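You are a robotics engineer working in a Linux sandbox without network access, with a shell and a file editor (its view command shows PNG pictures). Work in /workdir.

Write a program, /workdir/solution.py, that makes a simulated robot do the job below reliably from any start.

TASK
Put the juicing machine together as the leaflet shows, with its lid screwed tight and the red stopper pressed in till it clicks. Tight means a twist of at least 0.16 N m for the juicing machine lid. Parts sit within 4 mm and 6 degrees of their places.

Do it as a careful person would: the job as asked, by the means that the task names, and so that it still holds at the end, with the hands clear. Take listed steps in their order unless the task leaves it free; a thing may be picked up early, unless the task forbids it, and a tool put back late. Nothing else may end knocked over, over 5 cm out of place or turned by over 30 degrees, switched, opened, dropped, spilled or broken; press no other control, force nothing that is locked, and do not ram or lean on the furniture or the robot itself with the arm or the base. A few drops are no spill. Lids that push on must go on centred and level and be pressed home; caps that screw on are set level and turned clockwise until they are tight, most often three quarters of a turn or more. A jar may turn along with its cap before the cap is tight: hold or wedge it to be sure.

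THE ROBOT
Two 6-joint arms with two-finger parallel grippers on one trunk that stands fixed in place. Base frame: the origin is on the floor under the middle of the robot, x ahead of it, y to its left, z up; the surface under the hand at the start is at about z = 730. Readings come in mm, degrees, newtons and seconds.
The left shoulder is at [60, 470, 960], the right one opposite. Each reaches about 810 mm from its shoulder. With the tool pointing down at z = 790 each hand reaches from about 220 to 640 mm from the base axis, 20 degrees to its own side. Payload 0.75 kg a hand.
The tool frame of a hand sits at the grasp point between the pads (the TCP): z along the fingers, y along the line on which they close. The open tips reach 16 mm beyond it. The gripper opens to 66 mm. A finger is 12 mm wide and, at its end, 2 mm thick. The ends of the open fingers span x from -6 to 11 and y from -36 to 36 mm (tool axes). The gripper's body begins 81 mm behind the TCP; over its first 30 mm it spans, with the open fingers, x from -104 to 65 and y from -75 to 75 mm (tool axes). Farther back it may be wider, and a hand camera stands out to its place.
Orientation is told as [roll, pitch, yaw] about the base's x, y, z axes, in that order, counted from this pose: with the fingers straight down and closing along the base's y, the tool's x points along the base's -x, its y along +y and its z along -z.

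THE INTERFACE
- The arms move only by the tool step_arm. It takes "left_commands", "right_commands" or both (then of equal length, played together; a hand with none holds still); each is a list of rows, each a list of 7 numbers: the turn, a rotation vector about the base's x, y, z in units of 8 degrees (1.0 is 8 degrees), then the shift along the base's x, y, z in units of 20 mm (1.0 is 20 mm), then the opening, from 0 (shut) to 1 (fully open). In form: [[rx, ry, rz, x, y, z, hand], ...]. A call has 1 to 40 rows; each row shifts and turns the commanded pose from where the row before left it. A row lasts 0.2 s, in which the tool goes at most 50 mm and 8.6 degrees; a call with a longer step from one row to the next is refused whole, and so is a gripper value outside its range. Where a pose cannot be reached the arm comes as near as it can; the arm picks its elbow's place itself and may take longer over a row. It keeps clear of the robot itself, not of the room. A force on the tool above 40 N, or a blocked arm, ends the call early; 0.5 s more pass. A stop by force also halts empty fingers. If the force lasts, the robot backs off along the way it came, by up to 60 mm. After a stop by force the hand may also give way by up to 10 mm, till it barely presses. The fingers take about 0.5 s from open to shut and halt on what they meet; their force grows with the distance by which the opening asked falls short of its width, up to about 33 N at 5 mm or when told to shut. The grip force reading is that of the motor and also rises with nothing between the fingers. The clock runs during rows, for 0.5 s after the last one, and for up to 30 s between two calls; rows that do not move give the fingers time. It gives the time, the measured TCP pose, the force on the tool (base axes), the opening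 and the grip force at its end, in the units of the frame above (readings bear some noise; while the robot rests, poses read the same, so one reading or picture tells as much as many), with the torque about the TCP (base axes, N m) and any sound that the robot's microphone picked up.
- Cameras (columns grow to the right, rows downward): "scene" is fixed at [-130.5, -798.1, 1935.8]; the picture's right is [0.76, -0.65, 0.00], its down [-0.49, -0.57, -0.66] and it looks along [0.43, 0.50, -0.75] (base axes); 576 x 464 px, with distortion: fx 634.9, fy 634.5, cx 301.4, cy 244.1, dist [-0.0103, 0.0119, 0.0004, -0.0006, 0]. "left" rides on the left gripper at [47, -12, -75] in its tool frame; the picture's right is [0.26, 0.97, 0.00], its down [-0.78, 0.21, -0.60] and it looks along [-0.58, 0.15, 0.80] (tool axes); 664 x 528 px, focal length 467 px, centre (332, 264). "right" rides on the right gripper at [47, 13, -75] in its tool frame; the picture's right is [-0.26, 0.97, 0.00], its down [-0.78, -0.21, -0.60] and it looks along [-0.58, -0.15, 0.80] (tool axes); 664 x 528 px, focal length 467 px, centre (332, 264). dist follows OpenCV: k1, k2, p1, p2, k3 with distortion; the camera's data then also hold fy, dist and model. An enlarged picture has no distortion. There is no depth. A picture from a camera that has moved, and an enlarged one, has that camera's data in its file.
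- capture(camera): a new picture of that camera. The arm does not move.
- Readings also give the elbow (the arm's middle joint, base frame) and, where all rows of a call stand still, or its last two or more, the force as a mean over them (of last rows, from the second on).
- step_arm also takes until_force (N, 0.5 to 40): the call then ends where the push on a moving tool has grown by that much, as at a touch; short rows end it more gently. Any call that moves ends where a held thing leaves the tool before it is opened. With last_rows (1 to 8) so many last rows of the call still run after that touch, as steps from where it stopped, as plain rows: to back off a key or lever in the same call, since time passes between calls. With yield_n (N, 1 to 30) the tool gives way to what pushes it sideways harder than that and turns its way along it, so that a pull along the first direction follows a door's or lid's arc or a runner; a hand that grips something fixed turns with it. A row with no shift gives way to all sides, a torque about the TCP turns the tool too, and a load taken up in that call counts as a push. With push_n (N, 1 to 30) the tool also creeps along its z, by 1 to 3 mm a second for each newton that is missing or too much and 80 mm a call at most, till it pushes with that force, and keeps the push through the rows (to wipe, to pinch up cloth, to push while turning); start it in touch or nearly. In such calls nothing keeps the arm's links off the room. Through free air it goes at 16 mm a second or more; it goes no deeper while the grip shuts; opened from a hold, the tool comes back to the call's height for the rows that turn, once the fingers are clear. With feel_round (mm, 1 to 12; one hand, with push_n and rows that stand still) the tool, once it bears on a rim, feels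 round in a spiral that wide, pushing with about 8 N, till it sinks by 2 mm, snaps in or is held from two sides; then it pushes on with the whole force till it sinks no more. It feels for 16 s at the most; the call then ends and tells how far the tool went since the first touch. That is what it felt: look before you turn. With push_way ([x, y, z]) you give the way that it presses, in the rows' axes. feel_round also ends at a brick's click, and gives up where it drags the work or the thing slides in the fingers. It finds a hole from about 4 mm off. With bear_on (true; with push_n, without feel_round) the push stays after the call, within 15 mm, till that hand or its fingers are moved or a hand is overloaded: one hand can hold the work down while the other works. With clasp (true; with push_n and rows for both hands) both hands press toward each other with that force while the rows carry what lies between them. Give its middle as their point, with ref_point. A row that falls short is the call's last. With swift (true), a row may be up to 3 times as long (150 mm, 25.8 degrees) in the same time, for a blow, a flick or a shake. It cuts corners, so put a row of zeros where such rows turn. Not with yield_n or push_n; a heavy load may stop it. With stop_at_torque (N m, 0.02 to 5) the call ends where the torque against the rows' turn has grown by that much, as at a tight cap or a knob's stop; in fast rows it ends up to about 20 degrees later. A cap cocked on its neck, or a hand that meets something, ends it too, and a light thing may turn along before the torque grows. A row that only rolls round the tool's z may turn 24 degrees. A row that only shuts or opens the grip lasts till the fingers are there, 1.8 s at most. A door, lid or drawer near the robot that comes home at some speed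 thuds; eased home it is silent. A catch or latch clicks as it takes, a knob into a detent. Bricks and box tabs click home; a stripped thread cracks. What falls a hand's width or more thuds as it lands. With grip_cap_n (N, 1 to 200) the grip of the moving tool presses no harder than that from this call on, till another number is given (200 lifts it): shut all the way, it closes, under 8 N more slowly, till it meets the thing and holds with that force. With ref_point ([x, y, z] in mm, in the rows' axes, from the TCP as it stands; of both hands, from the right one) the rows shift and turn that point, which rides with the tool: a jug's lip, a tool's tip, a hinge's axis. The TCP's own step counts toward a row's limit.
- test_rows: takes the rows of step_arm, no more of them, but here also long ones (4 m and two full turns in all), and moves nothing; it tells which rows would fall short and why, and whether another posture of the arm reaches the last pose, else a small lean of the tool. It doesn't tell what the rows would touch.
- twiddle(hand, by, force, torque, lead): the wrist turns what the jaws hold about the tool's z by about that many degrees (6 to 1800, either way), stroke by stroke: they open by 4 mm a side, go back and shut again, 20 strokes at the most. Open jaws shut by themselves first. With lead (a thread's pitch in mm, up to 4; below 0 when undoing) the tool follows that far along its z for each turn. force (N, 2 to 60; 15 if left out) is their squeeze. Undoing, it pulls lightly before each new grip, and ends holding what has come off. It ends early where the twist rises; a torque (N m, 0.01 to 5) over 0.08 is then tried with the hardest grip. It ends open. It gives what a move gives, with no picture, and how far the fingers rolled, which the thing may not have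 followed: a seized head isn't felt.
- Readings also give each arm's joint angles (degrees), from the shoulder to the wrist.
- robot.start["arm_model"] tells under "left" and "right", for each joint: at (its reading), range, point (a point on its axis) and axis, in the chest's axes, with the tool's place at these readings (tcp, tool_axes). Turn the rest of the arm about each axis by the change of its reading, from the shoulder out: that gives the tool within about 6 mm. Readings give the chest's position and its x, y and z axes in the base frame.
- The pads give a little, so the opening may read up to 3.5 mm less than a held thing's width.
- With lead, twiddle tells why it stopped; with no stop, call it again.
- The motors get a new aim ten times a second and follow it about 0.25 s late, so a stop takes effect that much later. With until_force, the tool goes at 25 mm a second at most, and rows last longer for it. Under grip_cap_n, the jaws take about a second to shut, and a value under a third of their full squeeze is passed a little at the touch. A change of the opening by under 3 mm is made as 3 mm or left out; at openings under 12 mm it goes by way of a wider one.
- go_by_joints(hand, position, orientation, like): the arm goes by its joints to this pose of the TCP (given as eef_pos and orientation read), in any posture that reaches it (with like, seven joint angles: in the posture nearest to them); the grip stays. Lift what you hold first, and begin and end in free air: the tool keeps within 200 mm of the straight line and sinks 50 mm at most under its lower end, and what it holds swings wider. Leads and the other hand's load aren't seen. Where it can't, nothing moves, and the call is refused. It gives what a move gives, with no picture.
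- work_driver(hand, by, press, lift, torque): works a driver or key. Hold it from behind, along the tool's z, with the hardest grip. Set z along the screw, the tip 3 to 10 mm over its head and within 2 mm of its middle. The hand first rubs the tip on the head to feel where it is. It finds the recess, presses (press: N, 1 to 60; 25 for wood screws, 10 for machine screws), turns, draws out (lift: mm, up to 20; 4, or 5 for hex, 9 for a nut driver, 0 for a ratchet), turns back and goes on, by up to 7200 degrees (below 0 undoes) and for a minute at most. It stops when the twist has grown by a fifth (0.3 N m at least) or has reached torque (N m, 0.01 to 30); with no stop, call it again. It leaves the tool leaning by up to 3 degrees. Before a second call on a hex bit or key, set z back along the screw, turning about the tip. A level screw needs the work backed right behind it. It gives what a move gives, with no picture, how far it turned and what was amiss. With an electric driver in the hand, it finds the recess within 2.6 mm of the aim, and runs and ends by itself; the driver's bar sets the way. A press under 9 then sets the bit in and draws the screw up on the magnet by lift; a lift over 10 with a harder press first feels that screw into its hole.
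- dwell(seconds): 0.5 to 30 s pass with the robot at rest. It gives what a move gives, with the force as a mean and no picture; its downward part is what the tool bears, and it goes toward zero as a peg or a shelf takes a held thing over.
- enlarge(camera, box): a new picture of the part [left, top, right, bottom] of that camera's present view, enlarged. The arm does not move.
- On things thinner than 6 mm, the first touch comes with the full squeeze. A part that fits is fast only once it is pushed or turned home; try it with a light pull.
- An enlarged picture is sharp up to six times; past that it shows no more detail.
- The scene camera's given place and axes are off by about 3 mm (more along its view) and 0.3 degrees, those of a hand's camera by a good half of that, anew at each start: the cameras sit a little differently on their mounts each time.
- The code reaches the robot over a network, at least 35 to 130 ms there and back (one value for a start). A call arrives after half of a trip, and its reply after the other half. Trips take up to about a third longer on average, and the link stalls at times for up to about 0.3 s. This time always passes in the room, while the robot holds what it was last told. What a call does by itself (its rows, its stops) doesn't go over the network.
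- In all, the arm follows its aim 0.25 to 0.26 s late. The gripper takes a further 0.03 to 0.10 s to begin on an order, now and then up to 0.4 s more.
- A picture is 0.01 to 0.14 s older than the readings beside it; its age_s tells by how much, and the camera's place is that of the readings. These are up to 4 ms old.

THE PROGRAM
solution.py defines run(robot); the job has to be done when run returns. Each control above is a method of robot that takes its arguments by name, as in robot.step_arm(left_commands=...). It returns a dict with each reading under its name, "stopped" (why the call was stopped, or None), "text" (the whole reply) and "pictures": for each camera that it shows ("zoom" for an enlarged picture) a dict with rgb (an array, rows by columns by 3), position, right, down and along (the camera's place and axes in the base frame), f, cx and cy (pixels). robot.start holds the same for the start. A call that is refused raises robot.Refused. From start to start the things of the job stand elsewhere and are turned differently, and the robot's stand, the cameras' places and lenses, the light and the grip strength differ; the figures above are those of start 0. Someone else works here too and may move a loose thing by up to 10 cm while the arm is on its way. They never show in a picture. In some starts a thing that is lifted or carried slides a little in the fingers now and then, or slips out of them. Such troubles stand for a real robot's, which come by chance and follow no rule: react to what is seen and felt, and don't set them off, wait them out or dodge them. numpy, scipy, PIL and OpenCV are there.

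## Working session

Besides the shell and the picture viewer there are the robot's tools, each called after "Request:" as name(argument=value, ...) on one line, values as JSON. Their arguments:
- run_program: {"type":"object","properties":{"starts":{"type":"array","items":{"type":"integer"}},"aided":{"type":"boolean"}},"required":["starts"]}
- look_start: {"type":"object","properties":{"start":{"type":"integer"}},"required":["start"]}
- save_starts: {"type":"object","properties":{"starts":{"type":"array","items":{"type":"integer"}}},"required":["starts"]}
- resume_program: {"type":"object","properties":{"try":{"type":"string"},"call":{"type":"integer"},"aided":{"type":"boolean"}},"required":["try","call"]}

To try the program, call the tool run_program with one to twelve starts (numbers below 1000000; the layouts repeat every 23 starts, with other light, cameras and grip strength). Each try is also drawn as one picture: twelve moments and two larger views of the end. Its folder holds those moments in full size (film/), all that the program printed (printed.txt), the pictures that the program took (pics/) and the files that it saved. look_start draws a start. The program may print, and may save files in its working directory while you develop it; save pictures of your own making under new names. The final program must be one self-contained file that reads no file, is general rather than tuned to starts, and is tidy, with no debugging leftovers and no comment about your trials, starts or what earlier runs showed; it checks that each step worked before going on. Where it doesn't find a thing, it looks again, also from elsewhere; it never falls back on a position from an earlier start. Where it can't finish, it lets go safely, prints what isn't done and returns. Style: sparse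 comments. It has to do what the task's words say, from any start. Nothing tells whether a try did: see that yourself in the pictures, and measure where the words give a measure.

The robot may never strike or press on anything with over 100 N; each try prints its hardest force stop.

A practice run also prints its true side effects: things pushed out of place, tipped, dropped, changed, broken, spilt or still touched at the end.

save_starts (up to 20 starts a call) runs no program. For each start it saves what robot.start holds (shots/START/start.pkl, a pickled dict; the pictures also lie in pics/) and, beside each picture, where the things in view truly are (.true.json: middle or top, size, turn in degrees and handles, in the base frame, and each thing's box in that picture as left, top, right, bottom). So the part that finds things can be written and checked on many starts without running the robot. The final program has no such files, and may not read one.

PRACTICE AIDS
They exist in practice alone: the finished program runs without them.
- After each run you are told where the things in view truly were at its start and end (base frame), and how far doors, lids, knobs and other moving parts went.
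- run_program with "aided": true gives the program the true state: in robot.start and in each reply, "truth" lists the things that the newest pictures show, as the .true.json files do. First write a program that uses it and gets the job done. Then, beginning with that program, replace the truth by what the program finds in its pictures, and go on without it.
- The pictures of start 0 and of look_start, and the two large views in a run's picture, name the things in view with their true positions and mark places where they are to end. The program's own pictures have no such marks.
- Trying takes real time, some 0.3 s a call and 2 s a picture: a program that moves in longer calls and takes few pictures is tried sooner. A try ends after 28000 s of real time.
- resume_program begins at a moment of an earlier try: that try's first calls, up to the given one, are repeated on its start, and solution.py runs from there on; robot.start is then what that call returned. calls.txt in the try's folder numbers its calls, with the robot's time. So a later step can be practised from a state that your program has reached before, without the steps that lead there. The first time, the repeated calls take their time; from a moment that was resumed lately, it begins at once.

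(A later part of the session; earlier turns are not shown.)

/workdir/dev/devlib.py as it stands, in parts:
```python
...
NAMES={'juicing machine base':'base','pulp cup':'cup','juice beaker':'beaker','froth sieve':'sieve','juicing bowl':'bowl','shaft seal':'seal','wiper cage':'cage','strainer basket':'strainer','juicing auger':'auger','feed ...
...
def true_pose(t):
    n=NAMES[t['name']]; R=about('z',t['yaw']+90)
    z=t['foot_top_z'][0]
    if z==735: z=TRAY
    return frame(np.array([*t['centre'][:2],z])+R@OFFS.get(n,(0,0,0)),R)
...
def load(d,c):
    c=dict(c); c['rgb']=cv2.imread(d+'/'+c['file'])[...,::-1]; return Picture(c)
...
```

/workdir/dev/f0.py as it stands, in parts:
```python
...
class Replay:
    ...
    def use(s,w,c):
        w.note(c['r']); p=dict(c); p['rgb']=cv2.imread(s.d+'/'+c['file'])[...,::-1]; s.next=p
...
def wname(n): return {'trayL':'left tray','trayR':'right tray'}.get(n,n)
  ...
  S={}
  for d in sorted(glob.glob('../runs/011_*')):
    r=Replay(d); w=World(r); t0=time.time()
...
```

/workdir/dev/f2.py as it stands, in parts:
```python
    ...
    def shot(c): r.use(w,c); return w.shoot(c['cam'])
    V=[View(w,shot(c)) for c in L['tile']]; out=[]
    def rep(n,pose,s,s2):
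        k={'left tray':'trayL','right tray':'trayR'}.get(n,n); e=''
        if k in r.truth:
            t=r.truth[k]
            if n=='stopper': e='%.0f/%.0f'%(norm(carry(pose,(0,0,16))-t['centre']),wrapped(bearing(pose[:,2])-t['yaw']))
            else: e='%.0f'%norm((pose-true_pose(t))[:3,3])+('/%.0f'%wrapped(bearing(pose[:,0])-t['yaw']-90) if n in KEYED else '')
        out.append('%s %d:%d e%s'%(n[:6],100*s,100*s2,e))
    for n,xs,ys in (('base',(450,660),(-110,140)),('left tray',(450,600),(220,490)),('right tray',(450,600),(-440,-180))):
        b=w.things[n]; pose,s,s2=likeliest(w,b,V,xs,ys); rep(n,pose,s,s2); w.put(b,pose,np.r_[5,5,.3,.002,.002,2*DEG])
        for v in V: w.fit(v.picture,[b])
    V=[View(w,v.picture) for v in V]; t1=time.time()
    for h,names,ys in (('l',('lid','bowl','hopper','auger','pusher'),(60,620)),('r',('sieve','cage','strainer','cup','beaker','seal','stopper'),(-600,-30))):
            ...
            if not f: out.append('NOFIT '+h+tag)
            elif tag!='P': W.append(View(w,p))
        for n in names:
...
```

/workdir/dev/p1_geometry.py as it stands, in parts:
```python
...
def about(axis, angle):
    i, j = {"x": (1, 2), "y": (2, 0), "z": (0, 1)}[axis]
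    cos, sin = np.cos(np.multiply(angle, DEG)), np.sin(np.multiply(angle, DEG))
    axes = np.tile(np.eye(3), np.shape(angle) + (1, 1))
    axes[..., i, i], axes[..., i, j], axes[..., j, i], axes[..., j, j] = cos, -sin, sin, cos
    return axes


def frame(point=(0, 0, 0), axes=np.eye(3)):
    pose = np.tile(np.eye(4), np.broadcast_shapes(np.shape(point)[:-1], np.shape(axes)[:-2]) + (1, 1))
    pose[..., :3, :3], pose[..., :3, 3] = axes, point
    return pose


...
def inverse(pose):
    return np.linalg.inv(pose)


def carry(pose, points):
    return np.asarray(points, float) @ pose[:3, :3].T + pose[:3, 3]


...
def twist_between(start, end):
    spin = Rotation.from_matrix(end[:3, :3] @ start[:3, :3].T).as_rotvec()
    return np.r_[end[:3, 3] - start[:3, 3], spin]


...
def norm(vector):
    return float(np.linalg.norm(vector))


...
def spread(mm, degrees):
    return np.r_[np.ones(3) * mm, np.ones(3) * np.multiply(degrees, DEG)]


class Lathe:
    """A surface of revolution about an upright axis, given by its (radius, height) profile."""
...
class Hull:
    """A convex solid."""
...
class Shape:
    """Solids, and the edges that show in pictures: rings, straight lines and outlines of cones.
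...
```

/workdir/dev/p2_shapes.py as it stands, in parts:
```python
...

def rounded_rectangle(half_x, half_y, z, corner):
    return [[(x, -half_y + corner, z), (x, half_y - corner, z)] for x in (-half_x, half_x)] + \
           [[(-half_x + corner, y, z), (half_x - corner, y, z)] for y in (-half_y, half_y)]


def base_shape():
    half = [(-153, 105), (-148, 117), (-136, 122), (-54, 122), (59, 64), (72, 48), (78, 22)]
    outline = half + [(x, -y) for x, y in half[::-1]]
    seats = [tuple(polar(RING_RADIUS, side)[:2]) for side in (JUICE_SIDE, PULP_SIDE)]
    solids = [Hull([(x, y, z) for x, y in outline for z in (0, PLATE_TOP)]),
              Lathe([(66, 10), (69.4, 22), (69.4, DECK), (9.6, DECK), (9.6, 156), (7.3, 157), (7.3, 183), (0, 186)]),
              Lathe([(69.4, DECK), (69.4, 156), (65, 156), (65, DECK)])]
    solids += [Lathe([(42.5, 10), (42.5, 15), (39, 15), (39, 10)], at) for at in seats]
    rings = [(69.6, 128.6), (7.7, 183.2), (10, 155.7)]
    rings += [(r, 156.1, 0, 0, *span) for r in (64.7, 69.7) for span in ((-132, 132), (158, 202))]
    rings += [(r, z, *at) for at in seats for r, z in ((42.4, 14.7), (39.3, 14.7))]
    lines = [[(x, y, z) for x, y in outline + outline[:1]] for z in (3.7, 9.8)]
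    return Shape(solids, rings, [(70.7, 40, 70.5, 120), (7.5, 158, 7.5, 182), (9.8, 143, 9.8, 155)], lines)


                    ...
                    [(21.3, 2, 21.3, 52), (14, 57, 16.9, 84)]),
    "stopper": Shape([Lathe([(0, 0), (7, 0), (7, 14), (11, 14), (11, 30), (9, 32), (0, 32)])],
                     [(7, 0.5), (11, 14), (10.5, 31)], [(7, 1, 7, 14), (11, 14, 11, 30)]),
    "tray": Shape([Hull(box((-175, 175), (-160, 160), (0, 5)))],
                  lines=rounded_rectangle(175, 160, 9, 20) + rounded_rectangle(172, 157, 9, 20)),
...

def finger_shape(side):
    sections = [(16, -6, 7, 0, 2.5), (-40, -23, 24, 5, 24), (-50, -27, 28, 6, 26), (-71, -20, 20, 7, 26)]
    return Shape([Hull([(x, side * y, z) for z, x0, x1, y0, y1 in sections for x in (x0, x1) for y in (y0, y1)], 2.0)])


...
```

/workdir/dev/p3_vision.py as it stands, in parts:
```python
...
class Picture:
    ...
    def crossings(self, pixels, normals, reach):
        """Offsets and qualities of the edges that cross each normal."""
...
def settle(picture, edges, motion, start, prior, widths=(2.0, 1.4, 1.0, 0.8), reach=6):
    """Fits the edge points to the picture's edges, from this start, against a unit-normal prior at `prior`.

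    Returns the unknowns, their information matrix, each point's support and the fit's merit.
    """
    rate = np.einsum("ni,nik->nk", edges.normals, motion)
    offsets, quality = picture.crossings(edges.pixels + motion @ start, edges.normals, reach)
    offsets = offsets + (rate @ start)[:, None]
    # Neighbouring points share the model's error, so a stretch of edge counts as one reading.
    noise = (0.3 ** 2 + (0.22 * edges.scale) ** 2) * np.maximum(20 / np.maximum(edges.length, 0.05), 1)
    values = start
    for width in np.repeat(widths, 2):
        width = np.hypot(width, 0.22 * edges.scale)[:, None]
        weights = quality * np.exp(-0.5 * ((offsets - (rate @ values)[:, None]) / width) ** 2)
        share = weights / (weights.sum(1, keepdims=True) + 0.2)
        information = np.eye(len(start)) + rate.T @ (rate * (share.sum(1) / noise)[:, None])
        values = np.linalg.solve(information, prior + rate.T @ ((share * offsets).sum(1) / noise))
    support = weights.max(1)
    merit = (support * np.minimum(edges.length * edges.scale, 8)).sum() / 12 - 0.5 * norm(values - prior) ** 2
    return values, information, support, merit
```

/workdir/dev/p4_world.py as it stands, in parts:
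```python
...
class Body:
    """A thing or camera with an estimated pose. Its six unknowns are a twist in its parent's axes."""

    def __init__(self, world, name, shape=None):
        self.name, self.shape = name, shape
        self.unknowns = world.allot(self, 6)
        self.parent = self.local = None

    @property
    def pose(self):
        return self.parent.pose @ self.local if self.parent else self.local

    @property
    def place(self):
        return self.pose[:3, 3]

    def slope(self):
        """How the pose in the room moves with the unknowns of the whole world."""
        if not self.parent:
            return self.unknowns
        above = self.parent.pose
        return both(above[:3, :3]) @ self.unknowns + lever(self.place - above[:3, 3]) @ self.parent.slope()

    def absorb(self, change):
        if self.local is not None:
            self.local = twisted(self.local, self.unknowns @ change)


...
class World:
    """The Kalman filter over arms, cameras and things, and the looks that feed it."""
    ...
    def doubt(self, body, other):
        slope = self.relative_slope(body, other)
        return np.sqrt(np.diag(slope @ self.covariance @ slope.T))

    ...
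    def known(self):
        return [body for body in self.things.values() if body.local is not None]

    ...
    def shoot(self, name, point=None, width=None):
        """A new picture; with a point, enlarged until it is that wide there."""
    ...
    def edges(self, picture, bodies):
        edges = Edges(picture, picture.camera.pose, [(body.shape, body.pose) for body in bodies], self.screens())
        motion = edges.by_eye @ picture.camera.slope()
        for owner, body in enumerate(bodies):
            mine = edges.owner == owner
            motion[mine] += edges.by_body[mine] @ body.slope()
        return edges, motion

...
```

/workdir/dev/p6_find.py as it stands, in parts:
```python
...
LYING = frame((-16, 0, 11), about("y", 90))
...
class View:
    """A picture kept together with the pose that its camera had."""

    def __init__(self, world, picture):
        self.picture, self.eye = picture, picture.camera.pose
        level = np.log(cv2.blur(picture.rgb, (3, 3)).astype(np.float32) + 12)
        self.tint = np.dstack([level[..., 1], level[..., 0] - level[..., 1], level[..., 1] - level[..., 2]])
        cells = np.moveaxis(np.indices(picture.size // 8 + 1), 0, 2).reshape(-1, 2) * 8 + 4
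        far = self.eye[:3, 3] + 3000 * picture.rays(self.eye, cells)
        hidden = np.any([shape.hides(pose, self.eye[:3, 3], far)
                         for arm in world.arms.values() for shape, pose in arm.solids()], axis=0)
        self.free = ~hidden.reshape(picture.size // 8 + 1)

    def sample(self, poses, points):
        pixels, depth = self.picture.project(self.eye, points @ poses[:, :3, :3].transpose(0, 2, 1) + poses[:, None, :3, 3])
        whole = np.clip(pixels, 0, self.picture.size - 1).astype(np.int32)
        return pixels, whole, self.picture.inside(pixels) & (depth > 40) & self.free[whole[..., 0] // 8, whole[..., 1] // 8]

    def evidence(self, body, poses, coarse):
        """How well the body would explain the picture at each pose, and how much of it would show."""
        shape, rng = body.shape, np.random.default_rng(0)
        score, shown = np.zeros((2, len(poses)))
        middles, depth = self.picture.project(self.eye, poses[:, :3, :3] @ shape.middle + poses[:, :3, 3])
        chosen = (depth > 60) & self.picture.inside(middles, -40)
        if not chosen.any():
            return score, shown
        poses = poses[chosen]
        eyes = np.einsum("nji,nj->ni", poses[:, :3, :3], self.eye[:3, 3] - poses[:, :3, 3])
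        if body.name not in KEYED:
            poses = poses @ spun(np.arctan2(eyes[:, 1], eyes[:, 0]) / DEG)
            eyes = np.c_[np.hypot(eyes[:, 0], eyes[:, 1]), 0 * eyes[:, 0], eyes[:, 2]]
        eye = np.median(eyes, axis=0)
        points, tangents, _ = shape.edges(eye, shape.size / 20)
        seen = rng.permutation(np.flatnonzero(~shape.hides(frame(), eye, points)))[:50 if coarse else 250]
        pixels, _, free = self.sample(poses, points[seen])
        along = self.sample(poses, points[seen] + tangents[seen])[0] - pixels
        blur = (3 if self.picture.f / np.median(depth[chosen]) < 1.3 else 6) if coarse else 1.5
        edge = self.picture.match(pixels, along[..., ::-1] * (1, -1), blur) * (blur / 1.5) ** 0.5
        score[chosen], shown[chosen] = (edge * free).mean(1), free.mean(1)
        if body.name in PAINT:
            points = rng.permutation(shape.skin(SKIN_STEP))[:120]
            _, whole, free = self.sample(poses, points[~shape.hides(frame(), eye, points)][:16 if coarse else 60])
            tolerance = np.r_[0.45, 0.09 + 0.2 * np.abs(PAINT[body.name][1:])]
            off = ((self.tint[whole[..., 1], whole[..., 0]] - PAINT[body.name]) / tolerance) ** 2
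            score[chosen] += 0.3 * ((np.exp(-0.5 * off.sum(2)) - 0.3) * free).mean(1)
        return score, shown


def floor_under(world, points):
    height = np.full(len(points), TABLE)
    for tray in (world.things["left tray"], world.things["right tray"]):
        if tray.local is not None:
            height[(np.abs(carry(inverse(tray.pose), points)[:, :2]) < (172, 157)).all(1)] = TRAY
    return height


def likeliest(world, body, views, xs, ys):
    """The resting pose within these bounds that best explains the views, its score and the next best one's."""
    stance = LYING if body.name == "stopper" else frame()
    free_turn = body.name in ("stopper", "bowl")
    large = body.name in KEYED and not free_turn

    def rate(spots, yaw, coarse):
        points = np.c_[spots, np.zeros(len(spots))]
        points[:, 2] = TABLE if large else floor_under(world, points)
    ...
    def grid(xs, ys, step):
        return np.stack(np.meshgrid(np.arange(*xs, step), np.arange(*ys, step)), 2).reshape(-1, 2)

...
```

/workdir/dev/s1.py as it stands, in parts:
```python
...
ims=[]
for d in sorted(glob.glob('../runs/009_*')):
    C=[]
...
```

View /tmp/a.png

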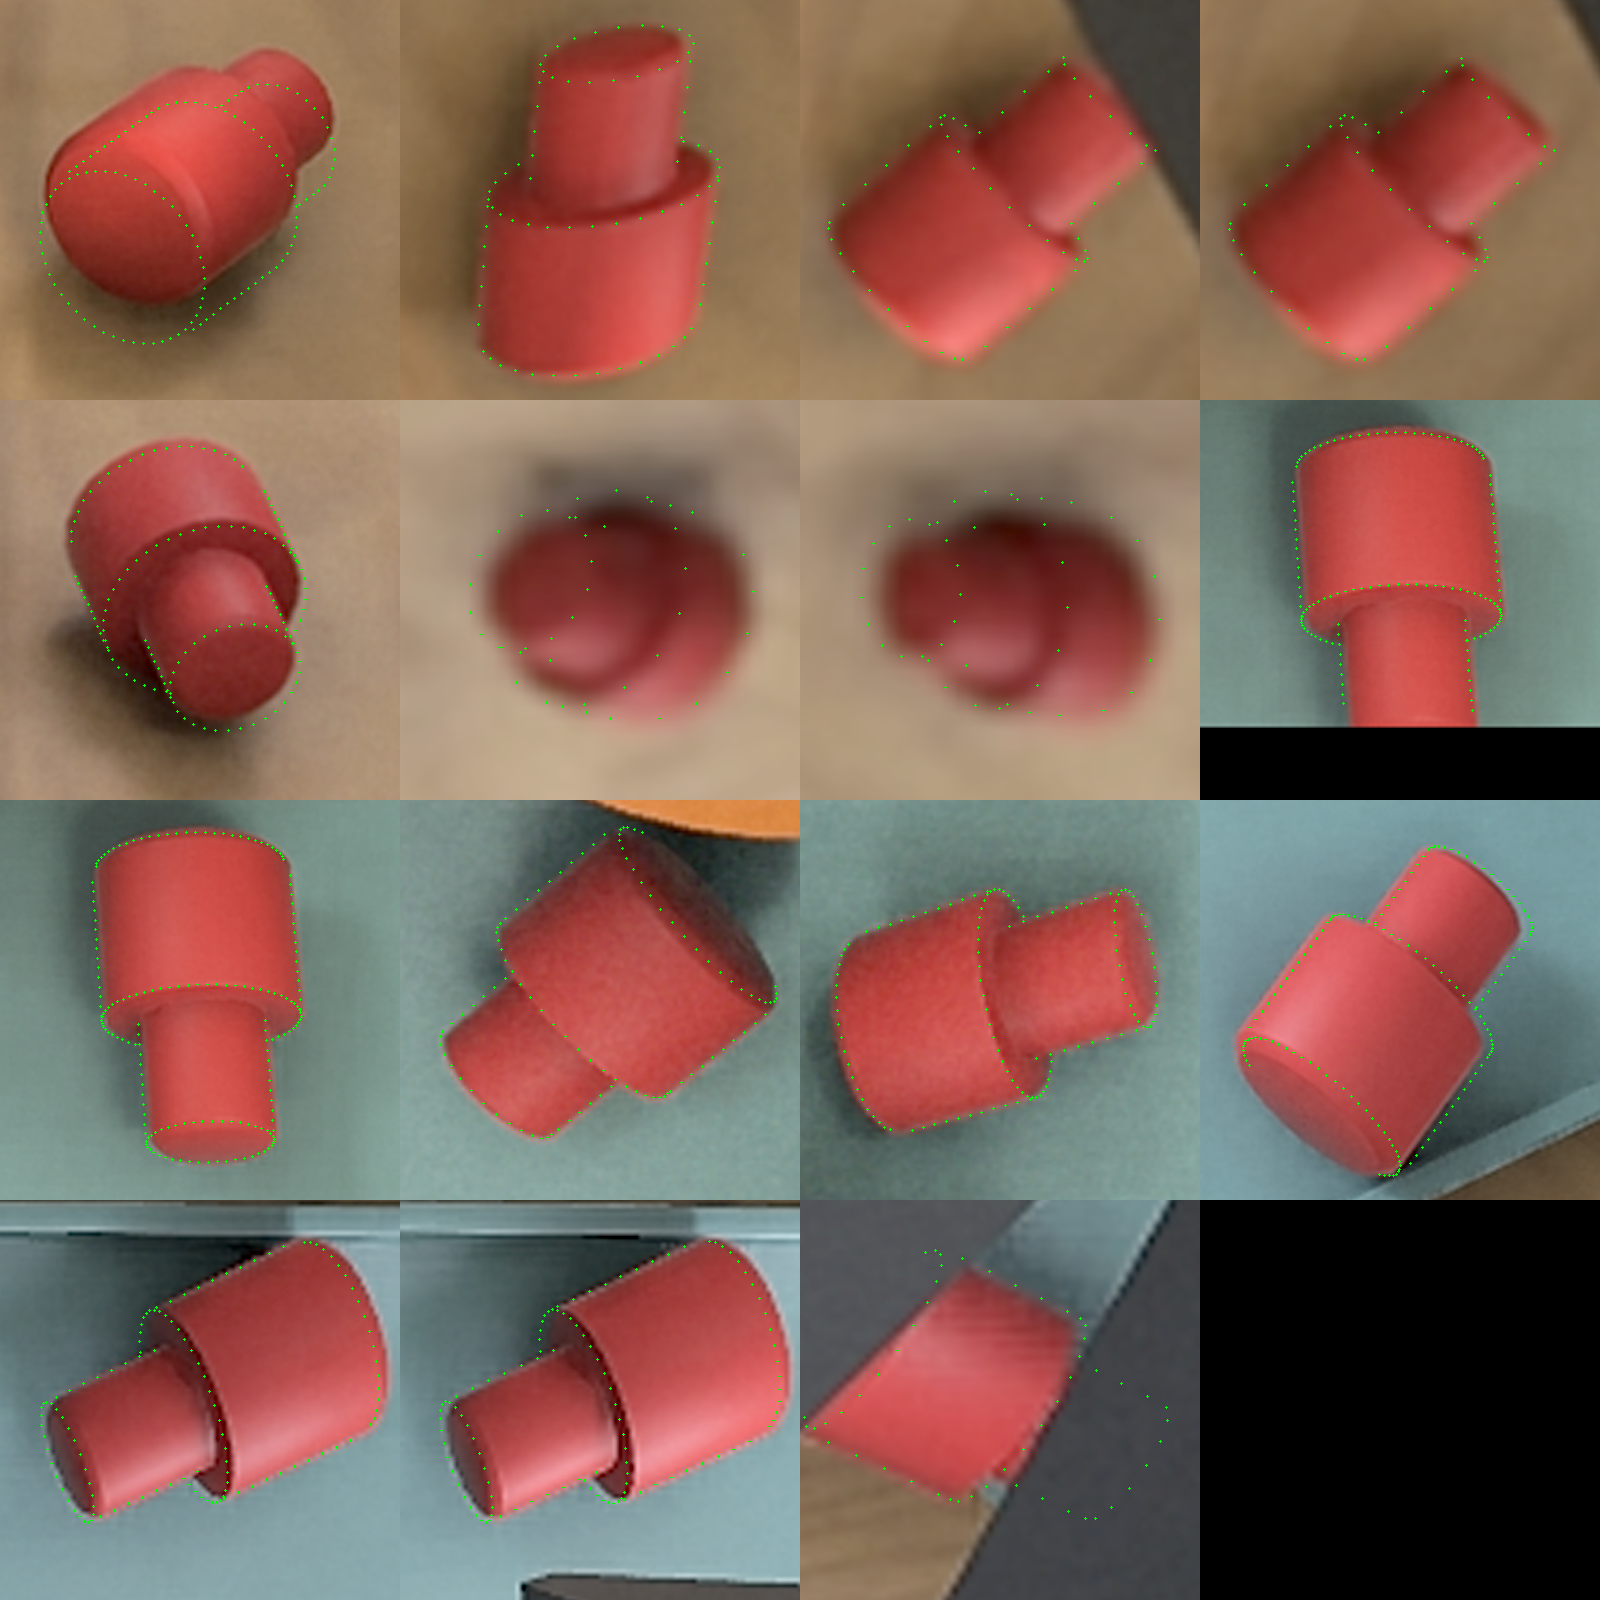

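```bash
cd /workdir/dev; python3 - <<'E'
s=open('p2_shapes.py').read()
s=s.replace("""Shape([Lathe([(0, 0), (7, 0), (7, 14), (11, 14), (11, 30), (9, 32), (0, 32)])],
                     [(7, 0.5), (11, 14), (10.5, 31)], [(7, 1, 7, 14), (11, 14, 11, 30)])""","""Shape([Lathe([(0, 0), (6.6, 0), (6.6, 14), (10.8, 14), (10.8, 30), (9, 32), (0, 32)])],
                     [(6.6, 0.4), (10.9, 14.1), (10.4, 31.4)], [(6.7, 1, 6.7, 14), (10.9, 14, 10.9, 30)])""")
open('p2_shapes.py','w').write(s)
s=open('p6_find.py').read()
s=s.replace('''    """A picture kept together with the pose that its camera had."""

    def __init__(self, world, picture):
        self.picture, self.eye = picture, picture.camera.pose
''','''    """A picture kept together with the pose that its camera had beside an anchor, a thing at rest."""

    def __init__(self, world, picture, anchor):
        self.picture, self.anchor = picture, anchor
        self.local = inverse(anchor.pose) @ picture.camera.pose
''')
s=s.replace('''    def sample(self''','''    @property
    def eye(self):
        return self.anchor.pose @ self.local

    def sample(self''')
s=s.replace("score[chosen] += 0.3 * ((np.exp","score[chosen] += (0.6 if shape.size < 30 else 0.3) * ((np.exp")
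i=s.index("def likeliest")
s=s[:i]+'''def grid(xs, ys, step, turns=(0,)):
    return np.stack(np.meshgrid(np.arange(*xs, step), np.arange(*ys, step), turns), 3).reshape(-1, 3)


def likeliest(world, body, views, xs, ys):
    """The resting pose within these bounds that best explains the views, its score and the next best one's."""
    large = body.name == "base" or "tray" in body.name
    rounds = {"stopper": [(6, 3, range(0, 360, 15)), (3, 1, (-8, -4, 0, 4, 8))],
              "bowl": [(6, 1.5, [0]), (0, 1, range(0, 360, 2)), (2, 1, (-2, -1, 0, 1, 2))]
              }.get(body.name, [(6, 2, range(-4, 5)), (2, 1, (-0.5, 0, 0.5))] if large else [(6, 1.5, [0])])

    def rate(spots, coarse):
        points = spots * (1, 1, 0)
        points[:, 2] = TABLE if large else floor_under(world, points)
        poses = frame(points, about("z", spots[:, 2])) @ (LYING if body.name == "stopper" else frame())
        score, shown = np.sum([view.evidence(body, poses, coarse) for view in views], axis=0)
        return score / (shown + 0.6), poses

    spots = grid(xs, ys, 6.0, (-6, -3, 0, 3, 6)) if large else grid(xs, ys, 5.0)
    for other in world.known():
        if other is not body and "tray" not in other.name and not other.parent and not large:
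            local = carry(inverse(other.pose), spots * (1, 1, 0) + (0, 0, TRAY))
            taken = np.linalg.norm(local - other.shape.middle * UP * (other.name == "stopper"), axis=1) \\
                < min(other.shape.radius, 60)
            if other.name == "base":
                taken |= (np.abs(local[:, :2] + (90, 0)) < (60, 115)).all(1)
            spots = spots[~taken]
    rough, results = rate(spots, True)[0], []
    for _ in range(3):
        spot = spots[rough.argmax()]
        rough[np.linalg.norm((spots - spot)[:, :2], axis=1) < 20] = -1
        for reach, step, turns in rounds:
            near = spot + grid((-reach, reach + 0.1), (-reach, reach + 0.1), step, turns)
            scores, poses = rate(near, False)
            spot = near[scores.argmax()]
        results.append((scores.max(), poses[scores.argmax()]))
    score, pose = max(results, key=lambda result: result[0])
    return pose, score, max([s for s, p in results if norm(p[:3, 3] - pose[:3, 3]) > 25], default=0)
'''
open('p6_find.py','w').write(s)
s=open('f2.py').read()
s=s.replace("V=[View(w,shot(c))","V=[View(w,shot(c),w.cameras['scene'])").replace("np.r_[5,5,.3,.002,.002,2*DEG]","np.r_[15,15,.3,.002,.002,2*DEG]").replace("    V=[View(w,v.picture) for v in V]; t1","    t1").replace("View(w,p))","View(w,p,w.things['left tray' if h=='l' else 'right tray']))").replace("-t['yaw']))\n","-t['yaw']+180))\n")
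open('f2.py','w').write(s)
E
python3 f2.py 0 2 > /tmp/o1 & python3 f2.py 1 2 > /tmp/o2; wait; cat /tmp/o1 /tmp/o2
```

```text
_start0 base 31:0 e3/-2 | left t 27:22 e15/0 | right  37:0 e8/0 | lid 41:0 e5 | bowl 38:9 e5/0 | hopper 63:13 e4 | auger 34:4 e4 | pusher 37:12 e3 | sieve 45:9 e5 | cage 40:11 e5 | strain 48:15 e5 | cup 40:33 e5 | beaker 33:5 e4 | seal 55:3 e5 | stoppe 21:1 e5/2 3s 15s
start10 base 34:8 e6/0 | left t 20:19 e4/0 | right  24:13 e13/1 | lid 36:12 e11 | bowl 34:0 e12/0 | hopper 51:17 e15 | auger 37:6 e12 | pusher 30:0 e11 | NOFIT rC | sieve 31:0 e9 | cage 22:10 e8 | strain 31:15 e20 | cup 36:33 e19 | beaker 24:12 e15 | seal 40:4 e11 | stoppe 17:2 e12/1 3s 12s
_start2 base 42:0 e4/0 | left t 34:27 e12/0 | right  38:24 e17/-0 | lid 36:12 e7 | bowl 28:0 e6/0 | hopper 55:2 e6 | auger 40:6 e6 | pusher 33:5 e7 | sieve 41:12 e9 | cage 34:8 e10 | strain 34:12 e12 | cup 42:24 e11 | beaker 27:2 e10 | seal 48:0 e6 | stoppe 4:0 e135/40 2s 13s
_start4 base 37:7 e9/-2 | left t 31:23 e1/0 | right  32:17 e6/0 | lid 40:0 e3 | bowl 34:0 e4/0 | hopper 58:7 e4 | auger 39:4 e4 | pusher 42:15 e3 | sieve 52:12 e10 | cage 34:6 e10 | strain 39:12 e10 | cup 46:20 e11 | beaker 29:0 e10 | seal 44:0 e7 | stoppe -2:-3 e164/-94 2s 13s
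_start6 base 38:0 e9/-0 | left t 23:20 e4/-0 | right  37:24 e4/1 | lid 40:14 e4 | bowl 32:0 e3/-0 | hopper 51:17 e3 | auger 40:4 e3 | pusher 40:1 e3 | sieve 37:9 e4 | cage 37:9 e3 | strain 38:5 e3 | cup 34:28 e1 | beaker 33:0 e2 | seal 52:1 e1 | stoppe 23:-3 e2/10 2s 13s
_start8 base 31:0 e5/-0 | left t 39:29 e16/-0 | right  30:19 e9/0 | lid 49:14 e6 | bowl 39:0 e7/0 | hopper 66:15 e7 | auger 43:7 e6 | pusher 37:8 e6 | sieve 48:10 e8 | cage 39:11 e6 | strain 41:0 e9 | cup 38:28 e7 | beaker 35:0 e8 | seal 54:3 e7 | stoppe 30:-4 e7/-2 2s 13s
_start1 base 36:0 e6/-0 | left t 37:31 e19/-0 | right  32:22 e10/1 | lid 39:7 e13 | bowl 34:0 e13/-1 | hopper 60:4 e13 | auger 42:8 e12 | pusher 40:9 e12 | sieve 54:8 e4 | cage 39:9 e3 | strain 42:7 e2 | cup 46:28 e3 | beaker 32:1 e5 | seal 43:0 e5 | stoppe 27:5 e3/177 3s 14s
start11 base 39:0 e7/-1 | left t 35:18 e14/-0 | right  27:15 e15/0 | lid 39:0 e3 | bowl 32:0 e5/-1 | hopper 56:6 e5 | auger 36:10 e3 | pusher 26:9 e3 | sieve 49:5 e6 | cage 31:9 e8 | strain 40:0 e9 | cup 40:29 e7 | beaker 21:4 e7 | seal 46:1 e6 | stoppe 11:-3 e10/99 3s 14s
_start3 base 22:8 e20/-0 | left t 25:19 e9/1 | right  32:17 e16/2 | lid 35:5 e5 | bowl 31:1 e4/0 | hopper 58:10 e5 | auger 34:5 e5 | pusher 30:5 e5 | sieve 43:8 e5 | cage 30:10 e5 | strain 38:15 e4 | cup 38:26 e2 | beaker 28:2 e2 | seal 32:-1 e4 | stoppe 31:-1 e3/1 3s 13s
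_start5 base 35:0 e11/0 | left t 41:31 e21/-0 | right  33:20 e11/0 | lid 41:0 e5 | bowl 34:12 e6/0 | hopper 61:0 e7 | auger 43:8 e7 | pusher 42:13 e6 | sieve 46:12 e3 | cage 42:11 e3 | strain 43:11 e3 | cup 46:31 e3 | beaker 27:2 e3 | seal 40:4 e3 | stoppe 33:18 e3/0 3s 11s
_start7 base 37:9 e7/0 | left t 31:24 e10/-0 | right  46:0 e7/0 | lid 39:0 e8 | bowl 34:0 e9/-1 | hopper 60:3 e8 | auger 39:6 e8 | pusher 37:12 e9 | sieve 46:10 e4 | cage 44:9 e4 | strain 46:15 e2 | cup 40:31 e2 | beaker 34:3 e4 | seal 54:9 e4 | stoppe 16:-1 e4/173 4s 12s
_start9 base 36:10 e2/-0 | left t 40:30 e13/0 | right  30:16 e20/1 | lid 47:15 e5 | bowl 37:0 e6/1 | hopper 63:16 e7 | auger 43:13 e7 | pusher 41:13 e7 | sieve 44:8 e6 | cage 41:10 e7 | strain 40:0 e7 | cup 40:24 e7 | beaker 29:0 e6 | seal 50:1 e6 | stoppe 6:-5 e293/-163 3s 12s
```

```bash
cd /workdir/dev; cat > f3.py <<'E'
from f0 import *
for d in ['../runs/011_start%d'%k for k in (1,5,10)]:
    r=Replay(d); w=World(r); L={}
    for c in r.log: L.setdefault(c['tag'],[]).append(c)
    def shot(c): r.use(w,c); return w.shoot(c['cam'])
    cam=w.cameras['scene']; c0=cam.pose
    pics=[shot(c) for c in L['tile']]
    for n,t in r.truth.items():
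        if n!='stopper': w.put(w.things[wname(n)],true_pose(t),spread(.5,(.1,.1,.5 if n in('base','bowl','trayL','trayR') else 0)))
    for p in pics: w.fit(p,w.known())
    print('true cam err',twist_between(c0,cam.pose)/spread(1,1),c0[:3,3])
    w=World(r); cam=w.cameras['scene']; V=[View(w,shot(c),cam) for c in L['tile']]
    for n,k,xs,ys in (('base','base',(450,660),(-110,140)),('left tray','trayL',(450,600),(220,490)),('right tray','trayR',(450,600),(-440,-180))):
        b=w.things[n]; pose,s,s2=likeliest(w,b,V,xs,ys); w.put(b,pose,np.r_[15,15,.3,.002,.002,2*DEG]); print(n,twist_between(true_pose(r.truth[k]),b.pose)/spread(1,1))
        for v in V: f=w.fit(v.picture,[b]); print('   ',np.array(list(f.values())),twist_between(true_pose(r.truth[k]),b.pose)/spread(1,1),twist_between(c0,cam.pose)/spread(1,1),w.doubt(cam,None)/spread(1,1))
E
python3 f3.py
```

```text
true cam err [-3.21 -2.19 -2.84 -0.21 -0.11 -0.05] [  46.8  498.  1794.4]
base [ 1.71  6.08  0.    0.    0.   -0.5 ]
    [0.48] [ 7.07 -0.63  0.01  0.07  0.06  0.01] [ 1.06 -0.75 -4.01 -0.31 -0.26 -0.  ] [3.21 3.12 1.9  0.14 0.18 0.29]
    [0.5] [15.92  0.06  0.03  0.07  0.16 -0.24] [ 1.69 -1.58 -7.14 -0.1  -0.82 -0.27] [3.19 3.11 1.47 0.11 0.12 0.27]
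    [0.5] [15.75 -1.33  0.03  0.08  0.15 -0.31] [ 1.72 -1.54 -7.23 -0.12 -0.85 -0.37] [3.19 3.11 1.46 0.11 0.11 0.26]
left tray [19.  -1.   0.   0.   0.  -0.5]
    [0.56] [11.49 -5.57  0.41 -0.09 -0.42 -0.42] [ 2.15 -1.05 -6.58 -0.36 -0.47 -0.45] [3.1  3.04 1.09 0.08 0.09 0.26]
    [0.55] [11.37 -5.    0.39 -0.08 -0.43 -0.38] [ 2.09 -1.05 -6.38 -0.36 -0.46 -0.39] [3.1  3.04 1.03 0.08 0.09 0.25]
    [] [11.37 -5.    0.39 -0.08 -0.43 -0.38] [ 2.09 -1.05 -6.38 -0.36 -0.46 -0.39] [3.1  3.04 1.03 0.08 0.09 0.25]
right tray [ 8. -6.  0.  0.  0.  1.]
    [] [ 8. -6.  0.  0.  0.  1.] [ 2.09 -1.05 -6.38 -0.36 -0.46 -0.39] [3.1  3.04 1.03 0.08 0.09 0.25]
    [0.41] [ 4.21  1.94  0.35 -0.19 -0.12  0.05] [ 1.91 -1.37 -4.59 -0.06 -0.4  -0.45] [3.04 2.98 0.92 0.06 0.08 0.24]
    [0.34] [ 3.08  3.12  0.44 -0.2  -0.2   0.03] [ 1.87 -1.37 -4.01 -0.   -0.36 -0.47] [3.04 2.98 0.87 0.05 0.07 0.23]
true cam err [-3.52  1.36 -1.73  0.14  0.07 -0.12] [-274.9  923.7 2340.9]
base [ 9.5 -6.   0.   0.   0.   0.5]
    [0.54] [20.84 -5.32  0.01  0.02  0.11  0.76] [ 0.8  -1.37 -3.99  0.1  -0.42 -0.08] [3.25 3.3  2.53 0.13 0.14 0.28]
    [0.48] [21.38 -3.98  0.02  0.03  0.14  0.65] [ 1.55 -2.25 -6.29  0.16 -0.48 -0.11] [3.23 3.27 2.23 0.11 0.11 0.25]
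    [0.48] [20.8  -6.07  0.02  0.05  0.14  0.6 ] [ 1.7  -2.3  -6.71  0.11 -0.48 -0.16] [3.23 3.27 2.19 0.11 0.11 0.25]
left tray [20.  -5.   0.   0.   0.  -0.5]
    [0.45] [10.8  -6.88  0.27 -0.15 -0.38  0.02] [ 1.88 -1.54 -4.6   0.03 -0.14 -0.19] [3.13 3.17 1.85 0.09 0.08 0.24]
    [0.69] [10.71 -7.03  0.27 -0.15 -0.38  0.  ] [ 1.9  -1.53 -4.61  0.03 -0.14 -0.21] [3.13 3.17 1.8  0.09 0.08 0.23]
    [] [10.71 -7.03  0.27 -0.15 -0.38  0.  ] [ 1.9  -1.53 -4.61  0.03 -0.14 -0.21] [3.13 3.17 1.8  0.09 0.08 0.23]
right tray [ 9. -7.  0.  0.  0.  0.]
    [] [ 9. -7.  0.  0.  0.  0.] [ 1.9  -1.53 -4.61  0.03 -0.14 -0.21] [3.13 3.17 1.8  0.09 0.08 0.23]
    [0.34] [ 5.55 -0.87  0.16 -0.08 -0.19 -0.81] [ 1.55 -1.33 -1.96  0.17 -0.06 -0.22] [3.07 3.1  1.58 0.07 0.07 0.21]
    [0.27] [ 5.79  2.03  0.17 -0.15 -0.34 -0.58] [ 1.18 -1.17 -0.36  0.21  0.02 -0.11] [3.07 3.1  1.52 0.06 0.07 0.21]
true cam err [ 6.7  -1.51 -1.51  0.02  0.33 -0.24] [-331.   735.3 1736.6]
base [5.78 1.43 0.   0.   0.   0.  ]
    [0.5] [ 14.35 -10.61  -0.02   0.03   0.    -0.28] [-2.74  2.72  4.22 -0.34 -0.19  0.03] [3.94 3.82 3.97 0.21 0.2  0.28]
    [0.46] [ 7.99 -9.93 -0.03  0.05 -0.04  0.38] [-3.85  3.95  7.26 -0.39  0.11 -0.05] [3.77 3.66 3.17 0.13 0.15 0.26]
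    [0.42] [  6.4  -10.61  -0.03   0.06  -0.05   0.4 ] [-4.03  4.21  7.79 -0.42  0.18 -0.07] [3.72 3.62 2.91 0.12 0.14 0.26]
left tray [ 1.  -4.   0.   0.   0.   0.5]
    [0.31] [31.22 -3.44  0.07 -0.17  0.1   0.4 ] [-5.23  4.19  6.87 -0.33  0.07 -0.17] [3.5  3.43 2.18 0.09 0.11 0.25]
    [] [31.22 -3.44  0.07 -0.17  0.1   0.4 ] [-5.23  4.19  6.87 -0.33  0.07 -0.17] [3.5  3.43 2.18 0.09 0.11 0.25]
    [] [31.22 -3.44  0.07 -0.17  0.1   0.4 ] [-5.23  4.19  6.87 -0.33  0.07 -0.17] [3.5  3.43 2.18 0.09 0.11 0.25]
right tray [  3. -13.   0.   0.   0.   1.]
    [] [  3. -13.   0.   0.   0.   1.] [-5.23  4.19  6.87 -0.33  0.07 -0.17] [3.5  3.43 2.18 0.09 0.11 0.25]
    [0.26] [  1.15 -12.15   0.05  -0.06  -0.14   1.01] [-5.68  4.7   8.66 -0.29  0.17 -0.16] [3.4  3.33 1.96 0.08 0.09 0.23]
    [0.27] [  0.38 -11.78   0.12  -0.05  -0.15   0.82] [-5.46  4.5   8.36 -0.27  0.16 -0.17] [3.39 3.32 1.88 0.07 0.08 0.23]
```

```bash
cd /workdir/dev; python3 - <<'E'
s=open('p3_vision.py').read()
s=s.replace('''    # Neighbouring points share the model's error, so a stretch of edge counts as one reading.
    noise = (0.3 ** 2 + (0.22 * edges.scale) ** 2) * np.maximum(20 / np.maximum(edges.length, 0.05), 1)
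''','''    # The points of an edge share the model's error, so a whole edge counts as a few readings at most.
    edge = edges.owner * 100 + edges.number
    stretch = np.maximum(np.bincount(edge, edges.length)[edge] / 3, 15)
    noise = (0.3 ** 2 + (0.3 * edges.scale) ** 2) * np.maximum(stretch / np.maximum(edges.length, 0.05), 1)
''')
open('p3_vision.py','w').write(s)
s=open('p2_shapes.py').read()
i=s.index('    "tray": Shape'); j=s.index("}\n\n\ndef finger_shape")
s=s[:i]+'    "tray": tray_shape(),\n'+s[j:]
i=s.index("def rounded_rectangle"); j=s.index("def base_shape")
s=s[:i]+'''def tray_shape():
    solids, lines = [Hull(box((-174, 174), (-159, 159), (0, 4.5)))], []
    for angle, half, side in ((0, 175, 140), (90, 160, 155), (180, 175, 140), (270, 160, 155)):
        solids.append(Hull(box((half - 2.7, half - 0.3), (-side - 10, side + 10), (0, 8.7), angle)))
        lines += [box([half - inset], (-side, side), [z], angle) for inset, z in ((0, 9), (3, 9), (0, 0.5))]
    return Shape(solids, lines=lines)


'''+s[j:]
open('p2_shapes.py','w').write(s)
E
cat > c9.py <<'E'
# per-edge residuals with the filter fitting bodies and cameras
from f0 import *
from collections import defaultdict
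D=defaultdict(list); part=int(sys.argv[1])
for d in sorted(glob.glob('../runs/011_*')+glob.glob('../runs/009_*'))[part::2]:
    r=Replay(d); w=World(r); log=r.log if '011' in d else r.log[:14]+r.log[14::2]
    log=[c for c in log if not c['tag'].endswith('full')]
    truth={NAMES.get(k,k):t for k,t in r.log[-1]['truth'].items()}; first={NAMES.get(k,k):t for k,t in r.log[0]['truth'].items()}
    for n,t in truth.items():
        if n=='stopper' or n in first and first[n]['centre']!=t['centre']: continue
        w.put(w.things[wname(n)],true_pose(t),np.r_[.35,.35,.05,.0003,.0003,.3*DEG if n in('base','bowl','trayL','trayR') else 0])
    for rep in (0,1):
      for c in log[::3] if rep==0 else log:
        r.use(w,c); pic=w.shoot(c['cam']); f=w.fit(pic,w.known())
        if rep==0 or len(f)<2: continue
        B=w.known(); E,_=w.edges(pic,B); off,q=pic.crossings(E.pixels,E.normals,12)
        for i,b in enumerate(B):
            m=(E.owner==i)&(E.scale>1.0)
            if not m.any(): continue
            p=b.pose; J=np.einsum('ni,nik->nk',E.normals[m],E.by_body[m][:,:,:3])@p[:3,:3]
            D['tray' if 'tray' in b.name else b.name].append(np.c_[E.number[m],carry(inverse(p),E.points[m]),J,off[m],q[m]])
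pickle.dump(dict(D),open('/tmp/res%d.pkl'%part,'wb'))
E
cat > resid.sh <<'E'
python3 c9.py 0 & python3 c9.py 1; wait
python3 -c "
import pickle,numpy as np
A,B=[pickle.load(open('/tmp/res%d.pkl'%i,'rb')) for i in (0,1)]
pickle.dump({n:np.concatenate(A.get(n,[])+B.get(n,[])) for n in {*A,*B}},open('/tmp/res.pkl','wb'))"
E
time bash resid.sh; python3 c4.py base tray bowl
```

```text
base shift xy 0.25 0.00 (0.44 from 0.43)
   ring [ 69.6 128.6] -> 69.35 128.10  (0.71 from 0.69) 4292 
   ring [  7.7 183.2] -> 7.70 183.20  (0.41 from 0.41) 834 
   ring [ 10.  155.7] -> 10.00 155.70  (0.55 from 0.55) 759 
   ring [ 64.7 156.1] -> 62.70 153.35  (0.55 from 0.35) 4109 
   ring [ 64.7 156.1] -> 64.70 156.10  (0.45 from 0.45) 897 
   ring [ 69.7 156.1] -> 69.45 156.10  (0.60 from 0.60) 4334 
   ring [ 69.7 156.1] -> 68.95 155.85  (0.42 from 0.34) 981 
   ring [42.4 14.7] -> 41.90 15.95  (0.49 from 0.43) 3916 xy 0.00 1.25
   ring [39.3 14.7] -> 41.80 15.95  (0.50 from 0.42) 3655 xy -0.75 0.75
   ring [42.4 14.7] -> 42.40 15.95  (0.51 from 0.43) 3478 xy -2.25 -1.75
   ring [39.3 14.7] -> 42.30 15.95  (0.51 from 0.44) 3236 xy -0.50 0.50
   line [-136.  122.    4.  -54.  122.    4.] by [ 0.  -0.5  2.5] (0.55 from 0.21)
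   line [-54. 122.   4.  59.  64.   4.] by [-0.8  -1.56  3.25] (0.49 from 0.35)
   line [  59.  -64.    4.  -54. -122.    4.] by [-0.57  1.11  3.75] (0.29 from 0.17)
   line [ -54. -122.    4. -136. -122.    4.] by [0.   0.75 3.5 ] (0.40 from 0.15)
   line [-153. -105.    4. -153.  105.    4.] by [0.   0.   2.75] (0.50 from 0.35)
   line [-136.  122.   10.  -54.  122.   10.] by [ 0.   -0.25  0.75] (0.65 from 0.57)
   line [-54. 122.  10.  59.  64.  10.] by [-0.8  -1.56  1.  ] (0.55 from 0.27)
   line [59. 64. 10. 72. 48. 10.] by [-0.39 -0.32 -0.5 ] (0.41 from 0.37)
   line [72. 48. 10. 78. 22. 10.] by [0.   0.   1.75] (0.47 from 0.41)
   line [ 78. -22.  10.  72. -48.  10.] by [-0.49  0.11  2.  ] (0.52 from 0.44)
   line [ 72. -48.  10.  59. -64.  10.] by [-0.58  0.47 -0.5 ] (0.39 from 0.32)
   line [  59.  -64.   10.  -54. -122.   10.] by [-0.23  0.44 -1.  ] (0.37 from 0.29)
   line [ -54. -122.   10. -136. -122.   10.] by [0.   0.75 1.25] (0.51 from 0.32)
   line [-153. -105.   10. -153.  105.   10.] by [-0.25  0.    0.5 ] (0.55 from 0.54)
   cone (70.7, 40, 70.5, 120) dr -0.50 (0.47 from 0.43)
   cone (7.5, 158, 7.5, 182) dr -0.25 (0.33 from 0.33)
   cone (9.8, 143, 9.8, 155) dr 0.00 (0.25 from 0.25)
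tray shift xy 0.00 0.00 (0.61 from 0.61)
   line [ 175. -140.    9.  175.  140.    9.] by [ 0.    0.   -0.25] (0.73 from 0.73)
   line [ 172. -140.    9.  172.  140.    9.] by [ 0.25  0.   -0.25] (0.45 from 0.45)
   line [ 175. -140.    0.  175.  140.    0.] by [-4.  0.  0.] (0.76 from 0.76)
   line [ 155.  160.    9. -155.  160.    9.] by [0.   0.   0.25] (0.65 from 0.65)
   line [ 155.  157.    9. -155.  157.    9.] by [-0.   -4.   -0.25] (0.71 from 0.70)
   line [ 155.  160.    0. -155.  160.    0.] by [ 0.  -4.   2.5] (0.35 from 0.18)
   line [-175.  140.    9. -175. -140.    9.] by [ 4.   -0.   -0.25] (0.63 from 0.62)
   line [-172.  140.    9. -172. -140.    9.] by [ 4. -0.  0.] (0.64 from 0.64)
bowl shift xy 0.00 0.00 (0.31 from 0.31)
   ring [64.7 84.7] -> 64.95 84.70  (0.41 from 0.40) 5806 
   ring [61.5 85. ] -> 64.75 84.50  (0.41 from 0.21) 5583 
   ring [62.3  0.8] -> 62.05 0.80  (0.27 from 0.25) 5515 
   ring [58.5  5. ] -> 62.25 1.00  (0.26 from 0.19) 5463 
   ring [15.5  2.5] -> 15.50 0.75  (0.16 from 0.12) 1632 
   ring [11.5 23.7] -> 7.50 23.70  (0.53 from 0.44) 1556 xy 0.25 0.00
   ring [ 7.  23.7] -> 7.00 24.45  (0.61 from 0.55) 1191 xy 0.25 0.25
   ring [11.5  0. ] -> 11.50 -1.00  (0.64 from 0.53) 658 xy -0.75 0.50
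   line [-45.  44.  22. -88.  75.  22.] by [-0.29 -0.41  0.5 ] (0.78 from 0.69)
   line [ -57.   27.    1. -100.   57.    1.] by [-0.14 -0.2  -1.  ] (0.73 from 0.45)
   line [ -57.   27.   22. -100.   57.   22.] by [ 0.57  0.82 -1.5 ] (0.60 from 0.57)
   line [-88.  75.   1. -88.  75.  22.] by [-1. -1.  0.] (0.61 from 0.36)
   line [-100.   57.    1. -100.   57.   22.] by [0.5 1.5 0. ] (0.31 from 0.26)
   line [ -88.   75.    1. -100.   57.    1.] by [-0.2   0.14 -0.5 ] (0.66 from 0.55)
   line [ -88.   75.   22. -100.   57.   22.] by [-0.41  0.29  0.5 ] (0.43 from 0.42)
   line [-57. -27.   1. -87. -48.   1.] by [-0.29  0.41 -0.5 ] (0.64 from 0.42)
   line [-57. -27.  16. -87. -48.  16.] by [-0.43  0.61 -0.75] (0.51 from 0.24)
   line [-45. -44.  16. -75. -65.  16.] by [-0.43  0.61 -0.25] (0.68 from 0.35)
   line [-87. -48.   1. -87. -48.  16.] by [-0.75 -2.    0.  ] (0.38 from 0.18)
   line [-87. -48.   1. -75. -65.   1.] by [-0.61 -0.43 -1.5 ] (0.24 from 0.07)
   line [-87. -48.  16. -75. -65.  16.] by [-0.41 -0.29 -1.  ] (0.29 from 0.19)
   cone (62.5, 0, 64.5, 85) dr -0.50 (0.37 from 0.32)
   cone (11.5, 0, 11.5, 23) dr 0.50 (0.38 from 0.32)Traceback (most recent call last):
  File "/workdir/dev/c9.py", line 11, in <module>
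    w.put(w.things[wname(n)],true_pose(t),np.r_[.35,.35,.05,.0003,.0003,.3*DEG if n in('base','bowl','trayL','trayR') else 0])
          ~~~~~~~~^^^^^^^^^^
KeyError: 'juicing machine leaflet'
Traceback (most recent call last):
  File "/workdir/dev/c9.py", line 11, in <module>
    w.put(w.things[wname(n)],true_pose(t),np.r_[.35,.35,.05,.0003,.0003,.3*DEG if n in('base','bowl','trayL','trayR') else 0])
          ~~~~~~~~^^^^^^^^^^
KeyError: 'juicing machine leaflet'
Traceback (most recent call last):
  File "<string>", line 3, in <module>
    A,B=[pickle.load(open('/tmp/res%d.pkl'%i,'rb')) for i in (0,1)]
                     ~~~~^^^^^^^^^^^^^^^^^^^^^^^^^
FileNotFoundError: [Errno 2] No such file or directory: '/tmp/res0.pkl'

real	0m1.445s
user	0m2.620s
sys	0m0.135s
```

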